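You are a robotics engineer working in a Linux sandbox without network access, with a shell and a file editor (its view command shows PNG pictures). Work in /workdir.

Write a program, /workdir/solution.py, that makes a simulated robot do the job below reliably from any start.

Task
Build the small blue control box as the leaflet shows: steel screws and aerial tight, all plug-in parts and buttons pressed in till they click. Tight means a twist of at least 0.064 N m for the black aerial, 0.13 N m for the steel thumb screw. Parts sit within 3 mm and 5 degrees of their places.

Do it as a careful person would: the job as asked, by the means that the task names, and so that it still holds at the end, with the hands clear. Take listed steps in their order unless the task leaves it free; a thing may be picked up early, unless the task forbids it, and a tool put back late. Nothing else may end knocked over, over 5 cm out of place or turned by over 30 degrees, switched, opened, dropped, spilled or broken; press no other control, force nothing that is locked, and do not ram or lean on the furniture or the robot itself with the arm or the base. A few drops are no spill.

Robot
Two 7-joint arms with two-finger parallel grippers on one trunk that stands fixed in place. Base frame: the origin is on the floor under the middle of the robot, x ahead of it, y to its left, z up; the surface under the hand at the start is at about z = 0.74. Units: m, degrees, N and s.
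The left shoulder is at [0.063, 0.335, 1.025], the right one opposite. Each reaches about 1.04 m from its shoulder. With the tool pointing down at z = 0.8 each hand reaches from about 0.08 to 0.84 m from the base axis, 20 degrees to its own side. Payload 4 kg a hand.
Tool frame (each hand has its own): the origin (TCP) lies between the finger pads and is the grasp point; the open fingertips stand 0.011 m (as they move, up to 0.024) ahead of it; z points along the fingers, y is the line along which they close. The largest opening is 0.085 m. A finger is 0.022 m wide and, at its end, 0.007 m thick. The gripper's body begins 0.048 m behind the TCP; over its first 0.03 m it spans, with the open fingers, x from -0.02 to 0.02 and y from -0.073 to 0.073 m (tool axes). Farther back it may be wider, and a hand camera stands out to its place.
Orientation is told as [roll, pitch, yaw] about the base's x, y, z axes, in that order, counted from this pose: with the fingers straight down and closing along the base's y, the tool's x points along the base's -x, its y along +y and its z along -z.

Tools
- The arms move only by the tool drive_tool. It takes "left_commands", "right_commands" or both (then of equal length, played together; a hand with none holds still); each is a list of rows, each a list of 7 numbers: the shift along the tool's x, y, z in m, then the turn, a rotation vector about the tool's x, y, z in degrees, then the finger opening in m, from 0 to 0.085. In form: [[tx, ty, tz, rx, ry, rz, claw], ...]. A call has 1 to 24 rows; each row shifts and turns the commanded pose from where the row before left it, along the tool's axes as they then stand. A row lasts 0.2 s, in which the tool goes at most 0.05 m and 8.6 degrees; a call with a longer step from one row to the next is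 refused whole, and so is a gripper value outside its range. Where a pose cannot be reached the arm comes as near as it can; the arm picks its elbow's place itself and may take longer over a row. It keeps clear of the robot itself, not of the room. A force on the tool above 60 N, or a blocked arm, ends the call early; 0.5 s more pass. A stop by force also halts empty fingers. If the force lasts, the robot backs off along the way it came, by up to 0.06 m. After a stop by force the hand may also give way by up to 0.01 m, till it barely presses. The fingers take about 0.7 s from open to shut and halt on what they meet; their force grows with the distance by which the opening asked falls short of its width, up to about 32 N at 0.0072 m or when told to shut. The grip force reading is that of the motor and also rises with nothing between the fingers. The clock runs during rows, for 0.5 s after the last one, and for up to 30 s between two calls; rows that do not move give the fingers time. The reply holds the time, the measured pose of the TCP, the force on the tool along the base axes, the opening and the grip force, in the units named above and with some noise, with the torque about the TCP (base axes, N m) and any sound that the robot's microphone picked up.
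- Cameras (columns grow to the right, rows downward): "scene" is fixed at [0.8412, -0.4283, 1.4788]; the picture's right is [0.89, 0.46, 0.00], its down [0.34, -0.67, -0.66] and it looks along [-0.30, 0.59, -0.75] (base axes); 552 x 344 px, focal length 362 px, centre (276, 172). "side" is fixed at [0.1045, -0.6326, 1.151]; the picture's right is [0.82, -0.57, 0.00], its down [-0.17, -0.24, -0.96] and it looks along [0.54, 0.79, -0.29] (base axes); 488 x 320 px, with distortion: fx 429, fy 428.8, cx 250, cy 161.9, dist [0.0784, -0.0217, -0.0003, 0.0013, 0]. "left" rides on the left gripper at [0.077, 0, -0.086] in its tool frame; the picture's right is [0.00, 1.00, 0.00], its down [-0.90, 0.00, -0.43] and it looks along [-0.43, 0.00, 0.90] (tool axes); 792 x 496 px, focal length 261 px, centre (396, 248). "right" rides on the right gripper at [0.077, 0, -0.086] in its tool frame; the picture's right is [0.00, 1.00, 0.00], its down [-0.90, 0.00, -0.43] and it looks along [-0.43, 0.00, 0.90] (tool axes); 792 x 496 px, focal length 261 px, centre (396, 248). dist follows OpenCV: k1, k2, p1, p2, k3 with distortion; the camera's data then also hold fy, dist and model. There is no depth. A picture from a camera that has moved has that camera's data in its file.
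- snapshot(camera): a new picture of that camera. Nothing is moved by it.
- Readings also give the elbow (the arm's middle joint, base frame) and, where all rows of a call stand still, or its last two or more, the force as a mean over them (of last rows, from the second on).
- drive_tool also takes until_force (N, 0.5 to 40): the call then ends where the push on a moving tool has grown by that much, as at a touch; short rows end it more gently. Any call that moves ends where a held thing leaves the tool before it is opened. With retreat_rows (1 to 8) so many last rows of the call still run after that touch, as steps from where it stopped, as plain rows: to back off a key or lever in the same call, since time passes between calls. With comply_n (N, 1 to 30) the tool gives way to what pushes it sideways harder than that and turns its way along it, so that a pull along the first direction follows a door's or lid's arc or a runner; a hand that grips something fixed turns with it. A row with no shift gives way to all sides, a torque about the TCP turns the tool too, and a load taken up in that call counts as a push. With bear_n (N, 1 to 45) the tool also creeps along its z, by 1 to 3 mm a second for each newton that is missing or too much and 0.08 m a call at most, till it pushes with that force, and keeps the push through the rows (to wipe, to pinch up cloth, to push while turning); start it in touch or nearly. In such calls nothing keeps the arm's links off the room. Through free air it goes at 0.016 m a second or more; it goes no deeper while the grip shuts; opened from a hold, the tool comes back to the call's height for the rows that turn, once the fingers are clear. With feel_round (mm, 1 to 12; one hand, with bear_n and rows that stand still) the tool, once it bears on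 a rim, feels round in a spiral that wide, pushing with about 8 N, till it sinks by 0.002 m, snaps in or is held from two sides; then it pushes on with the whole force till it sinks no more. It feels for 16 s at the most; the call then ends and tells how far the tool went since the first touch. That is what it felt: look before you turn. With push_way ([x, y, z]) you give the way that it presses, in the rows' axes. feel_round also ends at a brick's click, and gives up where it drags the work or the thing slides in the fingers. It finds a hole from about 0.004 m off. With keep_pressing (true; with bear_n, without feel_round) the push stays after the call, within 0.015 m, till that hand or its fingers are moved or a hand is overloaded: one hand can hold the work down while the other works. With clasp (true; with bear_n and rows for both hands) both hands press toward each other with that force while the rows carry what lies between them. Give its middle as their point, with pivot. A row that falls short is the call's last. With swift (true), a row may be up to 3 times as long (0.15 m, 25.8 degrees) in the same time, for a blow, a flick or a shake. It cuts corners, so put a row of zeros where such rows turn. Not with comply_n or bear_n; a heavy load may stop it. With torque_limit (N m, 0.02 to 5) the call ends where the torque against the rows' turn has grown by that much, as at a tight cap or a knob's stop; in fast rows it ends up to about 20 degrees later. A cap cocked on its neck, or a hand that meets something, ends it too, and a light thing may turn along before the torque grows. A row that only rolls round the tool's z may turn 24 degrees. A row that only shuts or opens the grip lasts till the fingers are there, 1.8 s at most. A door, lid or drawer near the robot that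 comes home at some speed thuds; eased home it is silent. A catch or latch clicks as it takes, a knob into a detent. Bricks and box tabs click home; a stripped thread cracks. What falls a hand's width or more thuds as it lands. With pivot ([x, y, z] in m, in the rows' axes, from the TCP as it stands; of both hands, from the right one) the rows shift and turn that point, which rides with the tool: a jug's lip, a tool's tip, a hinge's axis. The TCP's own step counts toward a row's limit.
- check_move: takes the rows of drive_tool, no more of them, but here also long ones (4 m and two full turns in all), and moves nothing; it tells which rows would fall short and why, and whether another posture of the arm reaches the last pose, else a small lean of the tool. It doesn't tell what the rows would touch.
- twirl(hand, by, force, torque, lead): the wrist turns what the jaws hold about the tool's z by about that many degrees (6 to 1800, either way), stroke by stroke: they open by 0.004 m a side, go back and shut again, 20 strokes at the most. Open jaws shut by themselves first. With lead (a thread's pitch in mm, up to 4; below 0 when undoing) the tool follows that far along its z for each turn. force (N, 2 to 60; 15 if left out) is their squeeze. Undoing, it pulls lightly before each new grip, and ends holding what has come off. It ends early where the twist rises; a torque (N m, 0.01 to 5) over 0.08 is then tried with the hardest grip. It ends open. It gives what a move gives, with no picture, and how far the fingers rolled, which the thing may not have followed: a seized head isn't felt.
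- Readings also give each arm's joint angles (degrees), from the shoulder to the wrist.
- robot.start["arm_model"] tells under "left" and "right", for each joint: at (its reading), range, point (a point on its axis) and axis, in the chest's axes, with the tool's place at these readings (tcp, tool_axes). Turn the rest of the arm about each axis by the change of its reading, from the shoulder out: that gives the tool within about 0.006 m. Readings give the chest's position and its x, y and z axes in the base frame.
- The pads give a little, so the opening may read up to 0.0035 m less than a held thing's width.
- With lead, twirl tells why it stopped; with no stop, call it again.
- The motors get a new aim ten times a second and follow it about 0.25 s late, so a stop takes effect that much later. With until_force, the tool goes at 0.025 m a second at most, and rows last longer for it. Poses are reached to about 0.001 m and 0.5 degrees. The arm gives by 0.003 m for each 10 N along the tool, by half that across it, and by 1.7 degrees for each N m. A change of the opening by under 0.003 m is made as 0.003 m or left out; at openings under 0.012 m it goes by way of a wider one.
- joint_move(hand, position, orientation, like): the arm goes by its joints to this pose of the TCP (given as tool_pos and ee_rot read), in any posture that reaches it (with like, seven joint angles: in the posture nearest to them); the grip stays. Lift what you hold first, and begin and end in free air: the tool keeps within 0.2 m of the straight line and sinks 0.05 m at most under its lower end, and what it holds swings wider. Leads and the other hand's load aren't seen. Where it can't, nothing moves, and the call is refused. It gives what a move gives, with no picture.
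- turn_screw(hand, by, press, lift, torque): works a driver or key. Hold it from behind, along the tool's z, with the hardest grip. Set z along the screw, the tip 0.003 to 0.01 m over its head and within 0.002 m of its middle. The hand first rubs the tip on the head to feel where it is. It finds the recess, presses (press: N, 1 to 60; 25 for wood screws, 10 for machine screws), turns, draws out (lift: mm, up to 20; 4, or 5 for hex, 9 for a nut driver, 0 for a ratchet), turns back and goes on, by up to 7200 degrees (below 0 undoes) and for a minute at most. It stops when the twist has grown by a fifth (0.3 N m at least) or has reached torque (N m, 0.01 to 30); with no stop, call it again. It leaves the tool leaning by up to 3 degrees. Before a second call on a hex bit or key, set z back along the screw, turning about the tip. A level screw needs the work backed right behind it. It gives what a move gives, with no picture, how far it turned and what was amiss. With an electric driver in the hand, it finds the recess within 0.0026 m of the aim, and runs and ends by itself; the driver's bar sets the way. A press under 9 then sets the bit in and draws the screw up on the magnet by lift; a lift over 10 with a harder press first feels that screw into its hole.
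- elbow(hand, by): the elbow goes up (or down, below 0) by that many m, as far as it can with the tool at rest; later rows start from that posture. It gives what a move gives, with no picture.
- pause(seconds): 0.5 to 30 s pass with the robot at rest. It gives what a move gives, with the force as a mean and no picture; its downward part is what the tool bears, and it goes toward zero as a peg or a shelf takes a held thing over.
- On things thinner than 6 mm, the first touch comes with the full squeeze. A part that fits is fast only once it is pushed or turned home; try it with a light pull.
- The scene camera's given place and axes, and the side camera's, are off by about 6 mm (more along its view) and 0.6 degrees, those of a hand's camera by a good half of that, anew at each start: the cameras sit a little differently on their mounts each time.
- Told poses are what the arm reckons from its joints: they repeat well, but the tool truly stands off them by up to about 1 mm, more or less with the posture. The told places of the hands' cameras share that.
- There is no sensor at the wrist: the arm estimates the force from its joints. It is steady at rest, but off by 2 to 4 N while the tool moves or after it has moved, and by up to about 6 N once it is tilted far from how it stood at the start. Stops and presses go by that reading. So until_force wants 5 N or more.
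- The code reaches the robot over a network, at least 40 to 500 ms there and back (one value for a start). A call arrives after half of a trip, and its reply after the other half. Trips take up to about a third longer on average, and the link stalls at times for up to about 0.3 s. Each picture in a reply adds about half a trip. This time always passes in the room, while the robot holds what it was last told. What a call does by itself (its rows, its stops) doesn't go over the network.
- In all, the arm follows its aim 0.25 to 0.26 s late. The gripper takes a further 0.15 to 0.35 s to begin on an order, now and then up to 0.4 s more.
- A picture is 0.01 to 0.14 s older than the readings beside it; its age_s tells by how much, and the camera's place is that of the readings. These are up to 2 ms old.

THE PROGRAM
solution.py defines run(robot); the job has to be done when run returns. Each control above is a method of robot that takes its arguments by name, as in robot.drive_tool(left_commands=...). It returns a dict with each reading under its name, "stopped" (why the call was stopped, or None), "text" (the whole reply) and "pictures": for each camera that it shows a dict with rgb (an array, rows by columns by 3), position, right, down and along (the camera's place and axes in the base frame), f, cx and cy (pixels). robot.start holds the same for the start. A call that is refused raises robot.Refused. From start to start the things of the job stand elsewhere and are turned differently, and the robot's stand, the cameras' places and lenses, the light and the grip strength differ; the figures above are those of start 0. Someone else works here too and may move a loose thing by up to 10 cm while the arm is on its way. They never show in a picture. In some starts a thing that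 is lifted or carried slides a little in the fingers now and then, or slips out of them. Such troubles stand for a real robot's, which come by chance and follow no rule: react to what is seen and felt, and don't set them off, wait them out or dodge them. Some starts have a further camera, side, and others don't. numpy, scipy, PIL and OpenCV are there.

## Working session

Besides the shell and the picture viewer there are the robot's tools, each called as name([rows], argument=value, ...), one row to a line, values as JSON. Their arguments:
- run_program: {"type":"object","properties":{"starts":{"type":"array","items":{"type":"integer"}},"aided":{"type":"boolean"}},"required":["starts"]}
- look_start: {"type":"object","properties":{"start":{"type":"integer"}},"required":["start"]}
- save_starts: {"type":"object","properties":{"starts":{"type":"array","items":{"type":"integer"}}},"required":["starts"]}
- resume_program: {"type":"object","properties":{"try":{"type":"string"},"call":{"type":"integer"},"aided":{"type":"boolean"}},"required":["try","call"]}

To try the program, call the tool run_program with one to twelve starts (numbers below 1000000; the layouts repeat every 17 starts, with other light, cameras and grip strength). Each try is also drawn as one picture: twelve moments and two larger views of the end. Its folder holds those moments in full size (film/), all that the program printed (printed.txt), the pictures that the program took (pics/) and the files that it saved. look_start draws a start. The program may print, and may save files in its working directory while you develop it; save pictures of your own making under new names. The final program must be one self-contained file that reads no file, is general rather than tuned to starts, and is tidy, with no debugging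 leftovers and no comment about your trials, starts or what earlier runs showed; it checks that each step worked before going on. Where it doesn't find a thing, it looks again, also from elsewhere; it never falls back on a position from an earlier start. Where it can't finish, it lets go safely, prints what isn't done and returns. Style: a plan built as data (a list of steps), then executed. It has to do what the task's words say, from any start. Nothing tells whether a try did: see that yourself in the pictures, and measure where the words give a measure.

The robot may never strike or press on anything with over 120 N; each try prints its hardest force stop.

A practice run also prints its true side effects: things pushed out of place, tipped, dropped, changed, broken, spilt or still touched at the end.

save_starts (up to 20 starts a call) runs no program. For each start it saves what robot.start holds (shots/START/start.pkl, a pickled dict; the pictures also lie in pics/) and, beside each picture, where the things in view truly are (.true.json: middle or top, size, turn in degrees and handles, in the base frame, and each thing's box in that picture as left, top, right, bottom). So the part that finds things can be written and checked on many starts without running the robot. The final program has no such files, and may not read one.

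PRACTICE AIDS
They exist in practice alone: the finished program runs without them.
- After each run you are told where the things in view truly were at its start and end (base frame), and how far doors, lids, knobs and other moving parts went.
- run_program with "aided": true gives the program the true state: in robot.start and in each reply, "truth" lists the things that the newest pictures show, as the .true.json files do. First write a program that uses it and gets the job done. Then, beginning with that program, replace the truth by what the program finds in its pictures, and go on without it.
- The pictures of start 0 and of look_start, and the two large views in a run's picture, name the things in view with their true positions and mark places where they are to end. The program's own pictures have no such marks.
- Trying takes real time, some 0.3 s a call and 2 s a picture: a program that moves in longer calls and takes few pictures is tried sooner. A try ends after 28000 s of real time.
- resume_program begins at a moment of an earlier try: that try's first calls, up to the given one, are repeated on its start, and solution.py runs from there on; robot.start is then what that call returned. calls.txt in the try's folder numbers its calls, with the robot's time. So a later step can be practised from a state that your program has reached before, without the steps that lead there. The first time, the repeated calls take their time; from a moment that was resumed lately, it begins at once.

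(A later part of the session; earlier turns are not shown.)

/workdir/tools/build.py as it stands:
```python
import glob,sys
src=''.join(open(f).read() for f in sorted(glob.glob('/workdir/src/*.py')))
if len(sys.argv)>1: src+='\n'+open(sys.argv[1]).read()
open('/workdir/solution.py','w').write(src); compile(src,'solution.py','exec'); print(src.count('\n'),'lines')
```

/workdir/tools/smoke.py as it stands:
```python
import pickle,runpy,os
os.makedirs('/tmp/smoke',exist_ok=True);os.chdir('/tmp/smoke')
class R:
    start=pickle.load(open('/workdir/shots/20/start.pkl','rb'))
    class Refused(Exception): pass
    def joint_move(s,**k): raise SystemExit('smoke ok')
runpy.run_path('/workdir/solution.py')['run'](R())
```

```bash
cd /workdir; cat src/m_bench.py src/n_plan.py
```

```text
# ---------------------------------------------------------------- knowing the bench and moving over it

PARKS = {'left': hand_pose(250, 290, 1000, 180), 'right': hand_pose(280, -380, 1000, 180)}
LANE = [(400, 0), (490, 20), (600, 20), (710, 20)]
STATIONS = [(side, hand_pose(x, y, 920, 180, lean))
            for side, y, way in [('left', 310, 1), ('left', 110, -1), ('right', -120, 1)] for x, lean in LANE[::way]]
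SIDESTEPS = [(0, 0, 0), (-30, -70, -10), (25, -35, 20)]
HUB = np.array([450.0, 60.0])
ROOMY = 18.0
SURE, LIKELY = 0.28, 0.2


class Bench:
    """Where everything is, how to find it again, and how to move among it."""

    def __init__(self, robot):
        self.arms = {side: Arm(robot, side) for side in ('left', 'right')}
        self.kit = new_kit()
        self.room, self.views, self.surveys, self.failures = None, [], 0, 0

    @property
    def table(self):
        return ~self.room.beyond if self.room else np.ones(GRID.shape[:2], bool)

    def whim(self, count):
        """Factors on the costs of the choices, so that what failed twice is not tried again the same way."""
        return 1 + max(0, self.failures - 1) * np.random.default_rng(self.failures).random(count)

    def standing(self, *but):
        """The things whose place is known and that no hand holds."""
        left_out = [*but, *[arm.held for arm in self.arms.values()]]
        return [thing for thing in self.kit.values() if thing.pose is not None and thing not in left_out]

    def seat_of(self, part):
        host = self.kit[part.seat.host]
        return (host.pose if host.fitted or not host.seat else self.seat_of(host)) @ shift(part.seat.at)

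    def seats_of(self, part):
        return [self.seat_of(part) @ way for way in part.seat.ways]

    def nearest_seat(self, part, pose):
        return min(self.seats_of(part), key=lambda seat: np.linalg.norm(rotation(inverse(seat) @ pose)))

    def cloud(self, *but):
        """Points of all that stands about; a missing thing may still be where it was."""
        missing = [Body(thing.shape, thing.last) for thing in self.kit.values() if thing.pose is None and thing.last is not None]
        return np.vstack([self.room.clutter] + [body.points for body in self.standing(*but) + missing])

    def clearance(self, tool, gap, cloud, load=None):
        """How far the hand at this pose, and a load in it, keep from the room and the cloud; ROOMY at most."""
        least = ROOMY
        for body in [Body(fingers(round(gap)), tool), Body(WRIST, tool)] + ([load] if load else []):
            hull = place(body.pose, body.shape.edge_points)
            if body is not load and hull[:, 2].min() < TABLE + 1.5:
                return -1.0
            near = cloud[np.all((cloud > hull.min(0) - ROOMY) & (cloud < hull.max(0) + ROOMY), 1)]
            least = min(least, self.room.gap_to(hull).min(), body.gap_to(near).min(initial=ROOMY))
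        return least

    def path_is_clear(self, arm, postures):
        legs = [np.linspace(a, b, 2 + int(np.abs(b - a).max() / 2)) for a, b in zip(postures, postures[1:])]
        tools, joints, _ = arm.chain.forward(np.vstack(legs))
        cloud = self.cloud()

        def clearance(tool):
            load = arm.held and Body(arm.held.shape, tool @ arm.load)
            return self.clearance(tool, max(arm.gap, arm.width * bool(arm.held)), cloud, load)

        margin = min(clearance(tools[0]), clearance(tools[-1])) - 2
        leftmost = np.max(joints[:, 3:6, 1] + [65, 45, 45], 1)
        return leftmost.max() < max(self.room.wall, leftmost[0] + 1) and all(clearance(tool) >= margin for tool in tools)

    def travel(self, arm, goal):
        """Bring the hand to the goal along the lowest clear way, with the other arm out of it."""
        for other in self.arms.values():
            if other is not arm and goal is not PARKS[arm.side] and other.goal is not PARKS[other.side]:
                self.travel(other, PARKS[other.side])
        ways = sorted(product((0, 100, 125, 150, 180, 220), (0, 0.15, 0.4, 0.8)), key=lambda way: way[0] + 300 * way[1])
        for height, pull in ways:
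            detours = [shift(pull * (HUB - end[:2, 3]), max(0, TABLE + height - end[2, 3])) for end in (arm.goal, goal)]
            poses = [detour @ end for detour, end in zip(detours, (arm.goal, goal)) if detour[:3, 3].any()] + [goal]
            postures, reached = arm.chain.solve(poses)
            if reached.all() and (not self.room or self.path_is_clear(arm, [arm.reading('joint angles'), *postures])):
                with suppress(NoWay):
                    for pose, posture in zip(poses, postures):
                        arm.swing(pose, posture)
                    return
        raise NoWay(f'the {arm.side} arm has no clear way')

    def look_from(self, arm, station):
        if station is not arm.goal:
            self.travel(arm, station)
        if not arm.held and arm.opening < OPEN:
            arm.set_opening(OPEN)
        return arm.look()

    def views_round(self, spot):
        """Close views of a spot from four sides, or as near to that as the room and the arms allow."""
        arms = sorted(self.arms.values(), key=lambda arm: np.linalg.norm(arm.chain.shoulder - spot))
        cloud, views = self.cloud(), []
        under = np.vstack([self.shell.points] * self.shell.fitted + [np.r_[spot[:2], TABLE + 35]])
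        spot = np.r_[spot[:2], under[np.linalg.norm(under[:, :2] - spot[:2], axis=1) < 30, 2].max() + 10]
        for yaw in (90, 180, 270, 0):
            for inward, arm, tilt, away, more in product((0, 50, 100), arms, (0, 15, 30), (75, 110), (0, 30, -30)):
                outward = turn(unit(np.cross(spot - arm.chain.shoulder, Z)), tilt)
                station = shift(inward * unit(HUB - spot[:2]), 0) @ shift(spot) @ outward @ hand_pose(0, 0, away, yaw + more)
                if self.clearance(station, OPEN, cloud) > 12 and arm.chain.solve([station])[1][0]:
                    with suppress(NoWay):
                        views.append(self.look_from(arm, station))
                        break
        return views

    def stances(self, thing):
        """The ways in which the thing may be standing, and where."""
        ours = self.room.ours if self.room else self.table
        if thing.fitted:
            return [(shift(0, 0, TABLE + (thing.seat.at[2] if thing.seat else 0)), LEVEL, ours)]
        free = ours & ~footprint([other for other in self.standing(thing) if other.name != 'rest'])
        stances = [(shift(0, 0, TABLE), LEVEL, free)]
        if thing.perch:
            support, height = self.kit[thing.perch[0]], thing.perch[1]
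            if support.name == 'rest':
                stances += [(shift(0, 0, TABLE + height), LEVEL, free), (shift(0, 0, TABLE + height / 2), LOOSE, free)]
            elif support.pose is not None:
                stances.append((shift(0, 0, TABLE + height), LEVEL, footprint([support])))
        return stances

    def spot(self, thing, others):
        """Search the survey for the thing standing upright, and note its pose if it is there."""
        score, body = search(thing.shape, self.stances(thing), self.views, others, self.table)
        if score >= (0.28 if thing.shape.size > 80 else 0.45):
            self.note(thing, body.pose)

    def note(self, thing, pose):
        """Note the thing's pose; what has been built moves as one."""
        for other in self.standing(thing) if thing.fitted else ():
            if other.fitted:
                other.pose = pose @ inverse(thing.pose) @ other.pose
        thing.pose = pose

    @property
    def shell(self):
        """The outermost large part of what has been built."""
        return self.kit['lid' if self.kit['lid'].fitted else 'box']

    def survey(self):
        """Look the table over, each time from other places, and find the room and every thing."""
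        aside = shift(SIDESTEPS[self.surveys % len(SIDESTEPS)])
        self.surveys += 1
        self.views = []
        for side, station in STATIONS:
            with suppress(NoWay):
                self.views.append(self.look_from(self.arms[side], aside @ station))
        self.take_stock()

    def take_stock(self):
        loose = [thing for thing in self.kit.values() if not thing.fitted]
        for thing in loose:
            thing.last, thing.pose = thing.last if thing.pose is None else thing.pose, None
        if self.shell.fitted:
            self.spot(self.shell, [])
        for thing in [thing for thing in loose if thing.shape.size > 50]:
            self.spot(thing, self.standing())
        self.room = self.room or Room(self.views, self.standing())
        for thing in [thing for thing in loose if thing.pose is None]:
            self.spot(thing, self.standing())
        self.room.note_clutter(self.views, self.standing())

    def leads(self, thing, others):
        """Places worth a close look: where the thing was last, then where the survey shows something like it."""
        if thing.last is not None:
            yield Body(thing.shape, thing.last).middle
        planes = {view: view.strange(others) for view in self.views}
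        matches = []
        for spot in sightings(thing.shape, planes, self.table, self.table)[:16]:
            views = best_views(Body(thing.shape, shift(spot - thing.shape.middle)), self.views, others)
            if views:
                bodies = [fit(body, views, others, LOOSE)
                          for body in tumble(thing.shape, spot, {view: planes[view] for view in views})]
                matches.append(max([(evidence(body, views, others) - 0.15 * ~on_grid(self.room.ours, spot), body.middle)
                                    for body in bodies], key=first))
        yield from [middle for _, middle in sorted(matches, key=first, reverse=True)[:3]]

    def find_near(self, thing, lead):
        """The evidence and body of the best match, in any attitude, in close views round the lead."""
        views = self.views_round(lead)
        if not views:
            return 0.0, None
        if self.shell.fitted and self.shell is not thing and self.shell.gap_to(lead[None]) < 60:
            self.note(self.shell, fit(self.shell, views, self.standing(self.shell)).pose)
        others = self.standing(thing)
        planes = {view: view.strange(others) for view in views}
        spots = sightings(thing.shape, planes, np.linalg.norm((GRID - lead)[..., :2], axis=-1) < 70, self.table)
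        before = Body(thing.shape, shift(lead) if thing.last is None else thing.last)
        guesses = [tumble(thing.shape, spot, planes) for spot in spots[:3]] + [[before]]
        return max([best_attitude(bodies, views, others, before.pose[:3, 2]) for bodies in guesses], key=first)

    def hunt(self, thing):
        """Find the thing however it lies."""
        matches = []
        for lead in self.leads(thing, self.standing(thing)):
            matches.append(self.find_near(thing, lead))
            if matches[-1][0] > SURE:
                break
        score, body = max(matches, key=first, default=(0.0, None))
        thing.pose = body.pose if score > LIKELY else None
        if thing.pose is None:
            raise Lost(f'the {thing.name} is not to be seen')


# ---------------------------------------------------------------- choosing grips and places

HOVER = 60.0
SPARE = 10.0
STEEPEST = 58.0
STROKE = 120
DROP = 5.0


@dataclass
class Move:
    """An arm holds a thing with its tool at the grasp, a pose in the thing's frame, and takes it to the target."""
    arm: Arm
    thing: Thing
    grip: Grip
    grasp: np.ndarray
    wrist: float
    cost: float
    target: np.ndarray = None

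    @property
    def opening(self):
        return self.grip.width + SPARE

    @property
    def hover(self):
        """A height from which the fingers are clear of the thing."""
        tips = place(self.thing.pose @ self.grasp, fingertip(self.grip.width) * Z)
        return max(HOVER, self.thing.points[:, 2].max() - tips[2] + 20)

    @property
    def plain(self):
        return self.grasp[2, 2] < -0.999


def cheapest(moves):
    return min(filter(None, moves), key=lambda move: move.cost, default=None)


def workable(tools):
    """Whether the hand comes from above, with its fingers about level with each other."""
    return (angle(tools[..., :3, 2], -Z) < STEEPEST) & (np.abs(tools[..., 2, 1]) < 0.6)


def plain_grasps(thing):
    """Grips, grasps and their costs, along the thing's axes and with the middle of the pads."""
    for rank, grip in enumerate(thing.grips):
        for way in grip.ways:
            yield grip, shift(grip.centre) @ way @ DOWN @ shift(0, 0, grip.depth - fingertip(grip.width)), 2 * rank


def leaning_grasps(thing, ends):
    """The same at any lean, with the deepest bite that keeps the fingertips off the ground at both end poses."""
    tips = np.array(list(product(np.arange(-16, 16.1, 1), [0], np.arange(-16, 12.1, 1))))
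    floors = [max(TABLE, Body(thing.shape, end).points[:, 2].min() - DROP) for end in ends]
    for (rank, grip), lean in product(enumerate(thing.grips), range(-180, 180, 10)):
        faces = grip.centre + grip.extent * np.array(list(product(np.linspace(-1, 1, 7), repeat=3)))
        for hand in [shift(grip.centre) @ way @ DOWN @ turn(Y, lean) for way in grip.ways]:
            if workable(ends @ hand).all():
                x, _, z = (tips[:, None] - np.unique(place(inverse(hand), faces).round(1) * [1, 0, 1], axis=0)).transpose(2, 0, 1)
                bites = np.minimum(11 - np.abs(x), z).max(1).clip(0.1, 7)
                costs = 16 / bites - 2 + np.hypot(tips[:, 0], tips[:, 2] - grip.depth) / 10
                heights = np.array([place(tool, tips)[:, 2] - 11 * abs(tool[2, 0]) - floor
                                    for tool, floor in zip(ends @ hand, floors)]).T
                for k in {np.argmin(costs + 99 * np.any(heights < margins, 1)) for margins in product((2, 7, 12, 17), repeat=2)}:
                    if bites[k] > 2.4:
                        yield grip, hand @ shift(tips[k] - fingertip(grip.width) * Z), 2 * rank + costs[k]


def lying(thing, stance):
    """The thing in this stance on the table, its middle over the origin. If it topples it is let go a little higher."""
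    body = Body(thing.shape, stance)
    return shift(-body.middle[:2], TABLE + DROP * (stance[2, 2] < 0.5) - body.points[:, 2].min()) @ stance


class Planner:
    """Finds the ways to take hold of a thing and to put it somewhere."""

    def __init__(self, bench, thing):
        self.bench, self.thing = bench, thing
        self.cloud = bench.cloud(thing)
        self.known = {}

    def room_for(self, tool, gap):
        """The hand's clearance on its way down to this pose."""
        key = tool.round(3).tobytes(), gap
            least = ROOMY
            for height, opening in [(0, gap), (15, gap), (35, gap), (HOVER, OPEN)]:
                if least > 0:
                    least = min(least, self.bench.clearance(drawn_back(tool, height), opening, self.cloud))
            self.known[key] = least

    def rate(self, arm, tools, gaps, wrist):
        """The cost of working at each tool pose, infinite where it cannot be done, and the wrist's angle there."""
        costs, wrists = np.full((2, len(tools)), np.inf)
        tilts = angle(tools[:, :3, 2], -Z)
        chosen = np.flatnonzero(workable(tools))
        if len(chosen):
            postures, reached = arm.chain.solve(np.vstack([tools[chosen], raised(tools[chosen], HOVER + 20)]))
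            for k, posture, both in zip(chosen, postures, reached.reshape(2, -1).all(0)):
                room = self.room_for(tools[k], gaps[k]) if both else 0
                if room > 0.6:
                    wrists[k] = posture[6]
                    strain = abs(posture[6] - wrist) / 90 + abs(posture[6]) / 180 + 30 / posture[3]
                    costs[k] = 12 / room + strain + (tilts[k] / 20) ** 2 + 15 * abs(tools[k, 2, 1])
        return costs * self.bench.whim(len(costs)), wrists

    def picks(self, source, target=None):
        """The moves that take hold of the thing at the source, the cheapest first; for a target, leaning ones too."""
        own = Body(self.thing.shape, np.eye(4)).points
        grasps = plain_grasps(self.thing) if target is None else leaning_grasps(self.thing, np.array([source, target]))
        options = [(grip, grasp, cost) for grip, grasp, cost in grasps
                   if Body(fingers(round(grip.width + SPARE)), grasp).gap_to(own).min() > 1]
        tools = np.reshape([source @ grasp for _, grasp, _ in options], (-1, 4, 4))
        moves = []
        for arm in self.bench.arms.values():
            costs, wrists = self.rate(arm, tools, [grip.width + SPARE for grip, _, _ in options], 0)
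            moves += [Move(arm, self.thing, grip, grasp, wrist, cost + extra)
                      for (grip, grasp, cost), extra, wrist in zip(options, costs, wrists) if extra < np.inf]
        return sorted(moves, key=lambda move: move.cost)

    def from_above(self, roll=0):
        """The best way straight down to the thing where it is, with room to roll on clockwise by so much."""
        moves = []
        for move in self.picks(self.thing.pose):
            tools = self.thing.pose @ move.grasp @ np.array(turns(Z, *range(0, roll + 1, 15)))
            moves.append((self.rate(move.arm, tools, [move.opening] * len(tools), 0)[0].max(), move))
        cost, move = min(moves, key=first, default=(np.inf, None))
        if cost < np.inf:
            return move
        raise NoWay(f'no hand can come down on the {self.thing.name}')

    def best(self, picks, targets):
        """The cheapest of the first few ways from one of the picks to one of the targets, or None."""
        moves = []
        for move in picks:
            costs, _ = self.rate(move.arm, np.array(targets) @ move.grasp, [move.opening] * len(targets), move.wrist)
            if costs.min() < np.inf:
                moves.append(replace(move, cost=move.cost + costs.min(), target=targets[costs.argmin()]))
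            if len(moves) == 12:
                break
        return cheapest(moves)

    def to_seat(self, source, plain=False):
        """The move from the source pose straight to the thing's seat, or None."""
        seats = self.bench.seats_of(self.thing)
        move = self.best(self.picks(source), seats)
        if plain or move and move.cost < 14:
            return move
        return self.best(self.picks(source, seats[0]), seats) or move

    def free_poses(self, stance, spare, centre):
        """The bare spots of the table, from the centre outward, each with the poses in which the thing has room there."""
        taken = footprint(self.bench.standing(self.thing)) | ~self.bench.room.ours
        taken[cells_of(self.bench.room.clutter)] = True
        elbow_room = CELL * ndimage.distance_transform_edt(np.pad(~taken, 1))[1:-1, 1:-1]
        poses = ANY_YAW @ lying(self.thing, stance)
        outlines = np.array([place(pose, self.thing.shape.edge_points) for pose in poses])
        spots = GRID[::3, ::3, :2][elbow_room[::3, ::3] > spare]
        for spot in spots[np.argsort(np.linalg.norm(spots - centre, axis=1))]:
            yield spot, shift(spot, 0) @ poses[on_grid(elbow_room, outlines[..., :2] + spot).min(1) > spare]

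    def onto_table(self, picks, stance, spare, centre=HUB, suits=lambda pose: True):
        """A move from one of the picks to a free spot that suits, or None."""
        tried = []
        for spot, poses in self.free_poses(stance, spare, centre) if picks else ():
            targets = list(filter(suits, poses)) if all(np.linalg.norm(spot - other) > 50 for other in tried) else []
            if targets:
                move = self.best(picks, targets)
                if move or len(tried) == 6:
                    return move
                tried.append(spot)
        return None

    def to_table(self, stance, *where, **options):
        """A move that takes the thing from where it is to a free spot, or None."""
        source = self.thing.pose
        return (self.onto_table(self.picks(source), stance, *where, **options)
                or self.onto_table(self.picks(source, lying(self.thing, stance)), stance, *where, **options))
```

```bash
cd /workdir; cat src/p_job.py src/z_main.py; cat tools/tail_log.py tools/dry.py
```

```text
# ---------------------------------------------------------------- handling

SEEN = 0.35
GLARE = 0.5
WIDE = (9, 6, 4, 2.5, 2, 1.5)
NUDGES = [0 * X, 0 * X, *1.3 * Drum.spokes(0, 1, 6)[[0, 3, 1, 4, 2, 5]]]


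class Handler(Bench):
    """Takes things and puts them down, checking each action by sight and touch."""

    def __init__(self, robot):
        super().__init__(robot)
        self.move = None

    def measure(self, thing, view, load=None):
        """Fit the thing to a close view, in which it has to be about where it was taken to be."""
        away = unit((thing.middle - view.eye) * (X + Y))
        guesses = [thing.nudged(np.r_[step * away, 0, 0, 0]) for step in (0, -4, 4)]
        score, body = best_of(guesses, [view], self.standing(thing) + [load] * bool(load), LEVEL, WIDE, GLARE)
        if score < SEEN:
            raise Lost(f'the {thing.name} is not where it was')
        self.note(thing, body.pose)

    def reach_for(self, move):
        """Measure the thing from above and bring the open fingers down round it."""
        arm, thing, hover = move.arm, move.thing, move.hover
        view = self.look_from(arm, drawn_back(thing.pose @ move.grasp, hover))
        self.measure(thing, view)
        if thing.shape is TILE:
            readings = [likeness(body, [view]) for body in quarter_turns(thing)]
            if readings[0] < max(readings) - 0.03:
                raise Lost('the marker points another way')
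        tool = thing.pose @ move.grasp
        arm.set_opening(move.opening)
        arm.drive(drawn_back(tool, hover), rest=1)
        if arm.lower(tool, pace=5, force=8) > 2:
            raise Lost(f'the fingers met something beside the {thing.name}')
        arm.load, self.move = inverse(move.grasp), move

    def take(self, move):
        """Grip the thing, measure it in the fingers while it still rests at a known height, and lift it."""
        arm, thing, width = move.arm, move.thing, move.grip.width
        self.reach_for(move)
        arm.set_opening(0)
        if not arm.grips(width):
            arm.set_opening(max(arm.gap, width) + SPARE)
            raise Lost(f'the fingers did not close on the {thing.name}')
        arm.held, arm.width = thing, width
        view = arm.look()
        gripped = fit(Body(thing.shape, view.hand.pose @ arm.load), [view], self.standing(), LEVEL / 10, (4, 2.5, 2, 1.5))
        arm.load = inverse(view.hand.pose) @ gripped.pose
        arm.rise(HOVER)

    def regard_load(self, view):
        """Measure how far the held thing has slid down in the fingers."""
        arm = self.move.arm
        pose = view.hand.pose @ arm.load
        guesses = [Body(arm.held.shape, raised(pose, -slide)) for slide in (0, 3, 6, 10)]
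        _, load = best_of(guesses, [view], [], np.r_[3 * Z, 0, 0, 0], leniency=GLARE)
        if load.pose[2, 3] < pose[2, 3] - 1.2:
            arm.load = inverse(view.hand.pose) @ load.pose
        return load

    def let_go(self, pose):
        """Leave the thing between the fingers at this pose and draw back."""
        move = self.move
        move.arm.held, move.thing.pose = None, pose
        move.arm.set_opening(move.opening)
        move.arm.drive(drawn_back(move.arm.goal, move.hover), pace=15)

    def put(self, target):
        """Set the held thing down on the table."""
        arm = self.move.arm
        self.regard_load(self.look_from(arm, raised(target @ self.move.grasp, HOVER)))
        tool = target @ inverse(arm.load)
        if (arm.lower(raised(tool, 8), pace=5, force=8) or arm.lower(raised(tool, -1.5), pace=1, force=6)) > 20:
            raise Lost('the spot on the table is not free')
        self.let_go(target)

    def set_aside(self):
        """Put down what is held: upright if that can be done, else on its side, else where it came from."""
        move = replace(self.move, wrist=self.move.arm.reading('joint angles')[6])
        planner = Planner(self, move.thing)
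        way = planner.onto_table([move], UPRIGHT, 25) or cheapest(planner.onto_table([move], pose, 45) for pose in TOPPLED)
        self.put(way.target if way else move.thing.pose)

    def fetch(self, part):
        """Take the part so that it can go to its seat; by way of the table if it has to be turned or handed on."""
        for _ in range(5):
            if part.pose is None:
                raise Lost(f'the {part.name} is not to be seen')
            planner = Planner(self, part)
            move = planner.to_seat(part.pose)
            if move:
                return self.take(move)
            move = (planner.to_table(UPRIGHT, 20, suits=lambda pose: planner.to_seat(pose, plain=True))
                    or cheapest(planner.to_table(stance, 45) for stance in TOPPLED))
            if not move:
                break
            self.take(move)
            self.put(move.target)
            part.last = move.target
            self.hunt(part)
        raise NoWay(f'no hand can bring the {part.name} to its seat')

    def back_off(self):
        """Lift any hand that is down among the things, and empty it."""
        for arm in self.arms.values():
            arm.rise(max(0, TABLE + 125 - arm.goal[2, 3]))
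            if arm.held:
                self.set_aside()


# ---------------------------------------------------------------- building

class Builder(Handler):
    """Fits the parts, and checks each by touch, sound and sight."""

    def regard_host(self, part, view, body):
        """Measure the part's host if the body leaves enough of it in sight. Tells whether it does."""
        host = self.kit[part.seat.host]
        in_sight = view.sees(host.points, [body]).mean() > 0.3
        if in_sight:
            self.measure(host, view, body)
        return in_sight

    def regard(self, part):
        """Measure the held part and its host in one picture. Tells whether both were in sight."""
        view = self.move.arm.look()
        return self.regard_host(part, view, self.regard_load(view))

    def bring(self, part):
        """Hold the part over its seat, with both measured. Returns which way round it goes in."""
        self.fetch(part)
        arm, tool = self.move.arm, raised(self.move.target @ self.move.grasp, HOVER)
        way = inverse(self.seat_of(part)) @ self.move.target
        for back in (110, 60, 0) if part.shape.size > 80 else (0, 60, 110):
            with suppress(NoWay):
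                self.travel(arm, shift(-back * unit(tool[:3, 0] * (X + Y))) @ tool)
                if self.regard(part):
                    break
        self.travel(arm, raised(self.seat_of(part) @ way, HOVER) @ inverse(arm.load))
        return way

    def try_seat(self, part, way, nudge, force):
        """Lower the part into its seat, nudged aside, and press with the force. Tells how high it stays."""
        arm, rim = self.move.arm, part.seat.rim
        arm.drive(raised(self.seat_of(part) @ way, rim + 8) @ inverse(arm.load), pace=8)
        self.regard(part)
        tool = shift(nudge) @ self.seat_of(part) @ way @ inverse(arm.load)
        arm.drive(raised(tool, rim + 4), pace=4, rest=1)
        arm.clicked = False
        arm.lower(raised(tool, -1.5), pace=1, force=6)
        if force and not arm.clicked:
            arm.press(force)
        part.clicked = bool(force) and arm.clicked
        return arm.pose[2, 3] - tool[2, 3]

    def insert(self, part, force=0):
        """Leave the part in its seat, with a force till it clicks. If it stays high, where it sinks deepest."""
        way, heights = self.bring(part), []
        for nudge in NUDGES:
            heights.append(self.try_seat(part, way, nudge, force))
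            entered = heights[-1] < (part.seat.rim + part.seat.meets) / 2
            if part.clicked or entered and not (force and len(heights) < 3):
                break
        else:
            self.try_seat(part, way, NUDGES[np.argmin(heights)], force)
        self.let_go(raised(self.seat_of(part) @ way, 0 if part.clicked else part.seat.meets))

    def sits(self, part, pose, proud=0.0):
        """Whether the pose is that of the part in its seat, or proud of it by no more than so much."""
        if pose is None:
            return False
        offset = inverse(self.nearest_seat(part, pose)) @ pose
        aside = place(offset, part.shape.middle) - part.shape.middle
        return (np.linalg.norm(rotation(offset)[:3 - part.shape.round]) < (8 if proud else 4.5)
                and np.linalg.norm(aside[:2]) < 2.2 and -3 < aside[2] < proud + 1.8)

    def confirm(self, part):
        """Look whether the part sits in its seat; in doubt, from all round."""
        view = self.look_from(self.move.arm, self.move.arm.goal)
        self.regard_host(part, view, part)
        part.pose = self.nearest_seat(part, part.pose)
        score, body = best_of([part], [view], self.standing(part), np.array([0.5, 0.5, 3, 1, 1, 1]), leniency=GLARE)
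        if score < 0.5 or not self.sits(part, body.pose):
            part.last = part.pose
            self.hunt(part)
            if not self.sits(part, part.pose):
                raise Trouble(f'the {part.name} does not sit in its place')
        part.fitted = True

    def push_home(self, part):
        """Press on the part's top with the tips of the shut fingers."""
        move = Planner(self, part).from_above()
        arm = move.arm
        self.measure(part, self.look_from(arm, raised(part.pose @ move.grasp, HOVER)))
        top = place(part.pose, part.shape.high * Z)
        tool = hand_pose(*top[:2], top[2] + fingertip(0), heading(arm.goal @ DOWN))
        arm.set_opening(0)
        arm.clicked = False
        arm.lower(raised(tool, 12), pace=5, force=8)
        arm.lower(raised(tool, -1), pace=1, force=6)
        arm.press(32)
        part.clicked |= arm.clicked
        arm.rise(45)

    def can_work_at(self, pose):
        """Whether, with the box at this pose, an upright hand can reach each seat and turn freely over the threads."""
        move = pose @ inverse(self.kit['box'].pose)
        for part in self.kit.values():
            if part.seat:
                spot = (move @ self.seat_of(part))[:3, 3]
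                tools = [hand_pose(*spot[:2], spot[2] + z, yaw) for z in (30, 120) for yaw in (180, 90)]
                sweep = spot + (105 if part.shape in (SCREW, AERIAL) else 60) * Drum.spokes(1, 1, 16) + 105 * Z
                if self.room.gap_to(sweep).min() < 3 or not any(
                        arm.chain.solve(tools)[1].all() for arm in self.arms.values()):
                    return False
        return True

    # The steps of the plan.

    def set_out(self, box):
        if box.pose is None:
            raise Lost('the box is not to be seen')
        if not self.can_work_at(box.pose):
            move = Planner(self, box).to_table(UPRIGHT, 14, box.middle[:2], lambda pose: self.can_work_at(shift(8 * X) @ pose))
            if not move:
                raise NoWay('the box cannot be brought within reach')
            self.take(move)
            self.put(move.target)
            self.measure(box, self.look_from(move.arm, move.arm.goal))
        box.fitted = True

    def lay_in(self, part):
        if self.sits(part, part.pose):
            part.fitted = True
        else:
            self.insert(part)
            self.confirm(part)

    def snap_in(self, part, force):
        if not self.sits(part, part.pose, part.seat.meets):
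            self.insert(part, force)
        if not part.clicked:
            self.push_home(part)
        if not part.clicked:
            if part.fallen:
                part.pose = turned(part, HALF_TURNS)[1].pose
            raise Trouble(f'the {part.name} does not click')
        part.pose, part.fitted = self.nearest_seat(part, part.pose), True

    def screw_in(self, part, tight, firm):
        if not self.sits(part, part.pose, part.seat.meets):
            self.insert(part)
        self.reach_for(Planner(self, part).from_above(STROKE))
        arm, start, part.pose = self.move.arm, part.pose @ self.move.grasp, self.seat_of(part)
        start[2, 3] = (part.pose @ self.move.grasp)[2, 3] + 1.5

        def stroke(degrees, torque):
            arm.drive(start, pace=3)
            return arm.twirl(degrees, torque)

        done = any(stroke(STROKE, 0.045) for _ in range(30)) and any(stroke(50, tight) for _ in range(3))
        if done:
            stroke(30, firm)
        self.let_go(part.pose)
        if not done:
            raise Trouble(f'the {part.name} did not come tight')
        self.confirm(part)

    def carry_out(self, action, name, *efforts):
        """Try a step until it works, looking everything over after each failure. Tells whether it did."""
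        part = self.kit[name]
        for self.failures in range(8):
            try:
                if self.failures or not self.room:
                    self.back_off()
                    self.survey()
                if self.failures > 1 or self.failures and (part.fallen or part.pose is None):
                    self.hunt(part)
                    self.room.note_clutter(self.views, self.standing())
                action(self, part, *efforts)
                return True
            except Trouble as trouble:
                print(f'{name}: {trouble}')
        return False

    def withdraw(self):
        """Empty the hands and take them clear."""
        for _ in range(3):
            with suppress(Trouble):
                self.back_off()
                for side, arm in self.arms.items():
                    self.travel(arm, PARKS[side])
                return


# ---------------------------------------------------------------- the job

PLAN = [
    (Builder.set_out, 'box'),
    (Builder.lay_in, 'board'),
    (Builder.snap_in, 'relay', 22),
    (Builder.snap_in, 'card', 16),
    (Builder.snap_in, 'battery', 20),
    (Builder.lay_in, 'lid'),
    (Builder.screw_in, 'first screw', 0.145, 0.19),
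    (Builder.screw_in, 'second screw', 0.145, 0.19),
    (Builder.snap_in, 'tile', 18),
    (Builder.snap_in, 'green button', 16),
    (Builder.snap_in, 'white button', 16),
    (Builder.snap_in, 'black button', 16),
    (Builder.snap_in, 'mushroom', 16),
    (Builder.screw_in, 'aerial', 0.085, 0.11),
]


def run(robot):
    builder = Builder(robot)
    for index, step in enumerate(PLAN):
        if not builder.carry_out(*step):
            print('Not done:', ', '.join(step[1] for step in PLAN[index:]))
            break
    builder.withdraw()
import pickle,time,traceback,re
_N={'blue control box':'box','circuit board':'board','blue box lid':'lid','orange relay':'relay','radio card':'card','battery pack':'battery','steel thumb screw':'screw','marker tile':'tile','green run button':'green button','white home button':'white button','black grip button':'black button','red stop mushroom':'mushroom','black aerial':'aerial','board rest':'rest','small parts holder':'holder'}
_L=open('log.txt','w');_G=dict(truth=[],n=0,t=0,views=0,best=None)
_pr=print
def _log(*a): _pr(f"[{_G['n']} {_G['t']:.0f}]",*a,file=_L,flush=True)
def _r(v,k=1): return '('+' '.join(f'{x:.{k}f}' for x in np.ravel(v))+')'
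def _true(name,body):
    k='screw' if 'screw' in name else name
    c=[x for x in _G['truth'] if _N.get(x['name'])==k]
    if not c: return 'no truth'
    x=min(c,key=lambda x:np.linalg.norm(np.array(x['centre'])*1e3-body.middle))
    per={'box':360,'lid':360,'board':360,'tile':360,'holder':180,'rest':180,'battery':180,'relay':180,'card':180}.get(k)
    dy=0 if not per else (heading(body.pose)-x['yaw']+per/2)%per-per/2
    return f"err{_r([*(body.middle[:2]-np.array(x['centre'][:2])*1e3),body.points[:,2].min()-x['foot_top_z'][0]*1e3,dy])} tilt {x.get('tilt')}"
class _R:
    def __init__(s,r): s.r=r;s.start=r.start;s.Refused=r.Refused
    def __getattr__(s,k):
        f=getattr(s.r,k)
        def g(**kw):
            try: o=f(**kw)
            except s.r.Refused as e: _log('REFUSED',k,e);raise
            _G['n']+=1;_G['t']=o.get('t',_G['t'])
            t=o.get('truth');t=t['things'] if isinstance(t,dict) else t
            if t and k=='snapshot': _G['truth']=t
            if k=='snapshot': _G['pic']=dict(o['pictures'][kw['camera']])
            side='left' if 'left_commands' in kw or kw.get('hand')=='left' else 'right'
            extra=[l for l in o['text'].splitlines() if not re.match(r'(t|left_\w+|right_\w+|left_joint angles|right_joint angles|chest \w+):',l) and l.strip() and 'picture' not in l.lower() and 'mean force' not in l and 'joints allow' not in l]
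            extra=[re.sub(r'; the commanded pose.*| \((left|right) hand\)|the force on the tool changed by as much as was asked','',l) for l in extra]
            if k=='twirl': extra=[l for l in extra if l not in('fingers rolled: 120.0','strokes: 1')];_G['el']=o[side+'_elbow'][1]
            if k=='twirl' and extra: extra.append('elbow %.0f'%(1e3*_G['el']))
            if k=='twirl' and extra or 'bear_n' in kw or o['stopped'] or any('heard' in l for l in extra):
                _log('   ',k,{a:b for a,b in kw.items() if 'commands' not in a and a not in('push_way','hand','like','position','orientation','lead','force')},'z %.1f gap %.1f'%(o[side+'_tool_pos'][2]*1e3,o[side+'_finger_gap']*1e3),'F',_r(o[side+'_force']),'|',' / '.join(extra)[:260])
            return o
        return g
_best=best_of
def best_of(*a,**k):
    o=_best(*a,**k);_G['best']=o;return o
_look=Arm.look
def _lk(s):
    v=_look(s);v.pic=_G['pic'];v.n=_G['n'];v.truth=_G['truth'];v.gap=round(float(s.width if s.held else s.gap));_G['view']=v;return v
Arm.look=_lk
def _keep(v,b,tag):
    pickle.dump(dict(pic={k:(cv2.imencode('.png',x)[1] if k=='rgb' else x) for k,x in v.pic.items()},pose=v.pose,tool=v.hand.pose,gap=v.gap,truth=v.truth,kit={n:(t.pose,t.fitted) for n,t in b.kit.items()},held=[(a.held.name,a.load) for a in b.arms.values() if a.held]),open(f'v{v.n:03d}_{tag}.pkl','wb'))
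def _wrap(name,before=None,after=None):
    f=getattr(Builder,name)
    def g(s,*a,**k):
        if before: before(s,*a,**k)
        try: o=f(s,*a,**k)
        except Trouble as e:
            if name!='carry_out' and not hasattr(e,'told'): e.told=1;_log('TROUBLE in',name,e,'score %.2f'%(_G['best'][0] if _G['best'] else 0))
            raise
        if after: after(s,o,*a,**k)
        return o
    setattr(Builder,name,g)
_wrap('measure',lambda s,t,v,*a,**k:_keep(v,s,t.name.split()[0]),lambda s,o,t,v,*a,**k:_log('  measure',t.name,'%.2f'%_G['best'][0],_true(t.name,t)))
_wrap('carry_out',lambda s,a,n,*e:_log('STEP',n))
_wrap('take',lambda s,m:_log(' take',m.thing.name,m.arm.side,'w',m.grip.width,'lean %.0f'%angle(m.grasp[:3,2],-Z),'at',_r(m.thing.middle,0),'cost %.1f'%m.cost),lambda s,o,m:_log('  gap %.1f force %.0f'%(m.arm.gap,m.arm.reading('finger_force'))))
def _lu(s,o,*a,**k):
    a=s.move.arm;b=Body(a.held.shape,_G['view'].hand.pose@a.load);d=s.move.grasp@a.load
    _log('  load',_r(d[:3,3]),_r(rotation(d)),'gap %.1f'%a.gap,'%.2f'%likeness(b,[_G['view']],[],.5),_true(a.held.name,b))
_wrap('regard_load',None,_lu)
def _ho(s,p): return (s.move.arm.pose@s.move.arm.load)[2,3]-p[2,3]
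_wrap('insert');_wrap('try_seat',None,lambda s,o,p,w,n,f:_log('  tried',_r(n[:2]),'height %.1f'%o,'clicked',p.clicked))
_wrap('let_go',lambda s,p:_log('  let go, height %.1f'%_ho(s,p)))
_wrap('put',lambda s,p:_log('  put at',_r(p[:3,3],0),'tilt %.0f'%angle(p[:3,2],Z)))
_wrap('push_home',lambda s,p:_log('  push home'))
_wrap('set_aside',lambda s:_log('  set aside'))
_wrap('views_round',None,lambda s,o,*a:[_keep(v,s,'ring') for v in o])
_wrap('find_near',None,lambda s,o,t,l:_log('  near',_r(l,0),'%.2f'%o[0],o[1] and (_r(o[1].middle,0),'tilt %.0f'%angle(o[1].pose[:3,2],Z),_true(t.name,o[1]))))
_wrap('hunt',lambda s,t:_log(' hunt',t.name))
_wrap('confirm',None,lambda s,o,p,*a:_log('  confirm %.2f'%_G['best'][0],_r(_G['best'][1].middle-p.middle),_true(p.name,p)))
_wrap('travel')
def _ts(s,o):
    _log('stock: missing',[n for n,t in s.kit.items() if t.pose is None])
    pickle.dump((s.room.__dict__,{n:t.pose for n,t in s.kit.items()}),open(f'bench{s.surveys}.pkl','wb'))
_wrap('take_stock',lambda s:[_keep(v,s,f'survey{s.surveys}') for v in s.views],_ts)
def print(*a): _pr(*a);_log('PRINT',*a)
_run=run
def run(robot):
    t=time.time()
    try: _run(_R(robot))
    except Exception: _log(traceback.format_exc());raise
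    finally: _log('END real %.0f cpu %.0f'%(time.time()-t,time.process_time()))
"""offline plan check from surveyed layouts: needs data/bench*.pkl"""
import sys; sys.path.insert(0,'/workdir/tools')
from dv import *
S=load()
class R: pass
def bench(s):
    r=R();r.start=pickle.load(open(f'/workdir/shots/{s}/start.pkl','rb'));b=S.Builder(r)
    rd,poses=pickle.load(open(f'/workdir/data/bench{s}.pkl','rb'));b.room=S.Room.__new__(S.Room);b.room.__dict__=rd
    for n,p in poses.items(): b.kit[n].pose=p
    b.log=[]
    def desc(m): return f"{m.arm.side[0]}{m.thing.grips.index(m.grip)}" + (f"/{S.angle((m.thing.pose@m.grasp)[:3,2],-S.Z):.0f}>{S.angle((m.target@m.grasp)[:3,2],-S.Z):.0f}" if not m.plain else '')+f"c{m.cost:.0f}"
    def take(m): b.move=m;b.log.append(m.thing.name[:4]+':'+desc(m))
    def put(t):
        p=b.move.thing;p.pose=t;p.pose=t=S.raised(t,S.TABLE-p.points[:,2].min());tilt=S.angle(t[:3,2],S.Z);b.log.append(f'put{t[:2,3].round()}t{tilt:.0f}')
        if p.shape is S.MUSHROOM and abs(tilt-90)<5:
            q=p.nudged(np.r_[0,0,0,28*S.unit(np.cross(t[:3,2],S.Z))]);p.pose=S.raised(q.pose,S.TABLE-q.points[:,2].min())
    b.take,b.put=take,put;b.hunt=b.measure=b.look_from=lambda *a:None
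    return b
def step(b,st):
    p=b.kit[st[1]]
    try:
        if p.name=='box': return b.set_out(p)
        b.fetch(p);p.pose=b.move.target
        if st[0] is S.Builder.screw_in: m=S.Planner(b,p).from_above(S.STROKE);b.log.append('turn-'+m.arm.side[0])
    except S.Trouble as e:
        b.log.append(f'FAIL({e})')
        if p.seat: p.pose=b.seat_of(p)
    p.fitted=True
if __name__=='__main__':
  for s in map(int,sys.argv[1:]):
    t0=time.time();b=bench(s);b0=b.kit['box'].middle[:2].round()
    for st in S.PLAN: step(b,st)
    print(s,b0,' '.join(b.log),f'{time.time()-t0:.0f}s',flush=True)
```

```bash
cd /workdir; python3 tools/build.py tools/tail_log.py; python3 tools/smoke.py 2>&1 | tail -2; cd tools; (python3 dry.py 13 17 19 20 21 22 23 24 > /tmp/d1.txt 2>&1 &) ; python3 dry.py 25 26 27 28 29 31 32 33 > /tmp/d2.txt 2>&1; sleep 20; cat /tmp/d1.txt /tmp/d2.txt
```

```text
1881 lines
    f=getattr(s.r,k)
AttributeError: 'R' object has no attribute 'drive_tool'
13 [636.  57.] box:l0c5 put[632.  60.]t0 boar:l0c6 rela:l0c6 card:l0c5 batt:l0c8 lid:r0c5 firs:l0/10>10c6 turn-l seco:l0c4 turn-l tile:l0c7 gree:r0c4 whit:l0c4 blac:l0c5 mush:l0c2 aeri:l0c4 turn-l 9s
17 [599.  59.] boar:l0c5 rela:r0c4 card:l0c5 batt:l0c8 lid:r0c4 firs:l0c6 turn-r seco:l0c3 turn-l tile:l0/10>10c8 gree:r0c4 whit:r0c5 blac:l0c4 mush:l0c3 aeri:l0c4 turn-l 6s
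19 [674. 164.] boar:l0c4 rela:l0c5 card:l0c5 batt:l0/10>10c10 lid:l0/10>10c5 firs:l0c4 turn-l seco:l0c6 turn-l tile:l0c8 gree:l0c4 whit:l0/10>10c5 blac:r0/10>10c5 mush:l0c3 aeri:l0c4 turn-l 14s
20 [684.  19.] box:l0c5 put[656.  12.]t0 boar:r0c4 rela:l0c4 card:l0c5 batt:l0c9 lid:r0c5 firs:r0c4 turn-r seco:l0c6 turn-l tile:r0c7 gree:l0c4 whit:r0c4 blac:l0c7 mush:r0/10>10c4 aeri:l0c4 turn-l 16s
21 [738. 146.] box:l1c6 put[476. 120.]t0 boar:l0c4 rela:l0c6 card:l0/10>10c6 batt:l0c9 lid:r0/20>20c8 firs:l0c4 turn-l seco:l0c4 turn-r tile:l0c8 gree:r0c4 whit:l0c4 blac:l0c4 mush:r0c2 aeri:l0/10>10c5 turn-l 25s
22 [676.  19.] box:l0c4 put[656.  12.]t0 boar:r0c4 rela:l0c4 card:l0c5 batt:l0c9 lid:r0c5 firs:l0/10>10c5 turn-r seco:l0c3 turn-l tile:l0/20>20c10 gree:l0c4 whit:l0c5 blac:r0c4 mush:r0/20>20c5 aeri:l0/10>10c5 turn-l 21s
23 [402.  56.] boar:l0c4 rela:l0c4 card:l0c4 batt:l0c8 lid:r0c5 firs:l0c3 turn-r seco:l0c3 turn-l tile:l0c7 gree:r0c4 whit:r0c4 blac:r0c4 mush:r0c3 aeri:l0c4 turn-l 5s
25 [661.  60.] box:l0c5 put[656.  60.]t0 boar:l1c8 rela:l0c5 card:l0c4 batt:l0c8 lid:r0c7 firs:l0c3 turn-l seco:r0c4 turn-r tile:l0c9 gree:r0/10>10c4 whit:l0c4 blac:l0c4 mush:l0c3 aeri:l0c4 turn-l 13s
26 [566.  75.] boar:r0/10>10c7 rela:l0c4 card:l0c5 batt:l0c8 lid:r0c5 firs:l0c4 turn-l seco:l0c4 turn-l tile:l0c6 gree:l0c5 whit:l0c4 blac:r0c4 mush:r0c3 aeri:l0c4 turn-l 6s
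27 [579.  74.] boar:l0c7 rela:l0c5 card:l0c5 batt:l0c8 lid:r0c4 firs:l0c14 turn-l seco:l0c3 turn-l tile:l0c8 gree:l0c4 whit:l0c4 blac:l0c4 mush:r0c3 aeri:l0c4 turn-l 5s
28 [571.  70.] boar:l0c5 rela:r0c4 card:l0c5 batt:l3/20>20c20 put[452. 108.]t0 batt:r0c8 lid:r0c5 firs:l0c5 turn-l seco:l0c3 turn-l tile:r0c7 gree:r0c4 whit:l0c4 blac:l0/10>10c5 mush:l0c2 aeri:l0c4 turn-l 9s
29 [636.  88.] boar:l1c8 rela:l0c4 card:l0c6 batt:l0c8 lid:r0c4 firs:l0c4 turn-l seco:l0c10 turn-l tile:l0c5 gree:l0c4 whit:r0/10>10c5 blac:l0c4 mush:l0c4 aeri:l0/10>10c5 turn-l 10s
31 [643. 198.] boar:l0c2 rela:l0c5 card:l0c6 batt:l0c10 lid:l0/20>20c7 firs:l0/10>10c5 turn-l seco:l0c3 turn-l tile:l0c7 gree:l0c4 whit:l0c4 blac:l0c4 mush:l0c3 aeri:l0c4 turn-l 11s
32 [711.  99.] box:l0c5 put[668.  84.]t0 boar:l0c4 rela:l0c5 card:l0c4 batt:l0c9 lid:l0/30>30c13 firs:l0c4 turn-l seco:l0c7 turn-r tile:l0/20>20c16 gree:l0c4 whit:l0c4 blac:l0c5 mush:l0c3 aeri:l0/10>10c5 turn-l 20s
33 [604.  69.] boar:r0c4 rela:l0c4 card:l0c5 batt:l0c9 lid:r0c5 firs:l0/10>10c5 turn-r seco:r0c4 turn-l tile:l0c6 gree:l0c5 whit:l0c4 blac:r0c4 mush:r0c3 aeri:l0c4 turn-l 8s
```

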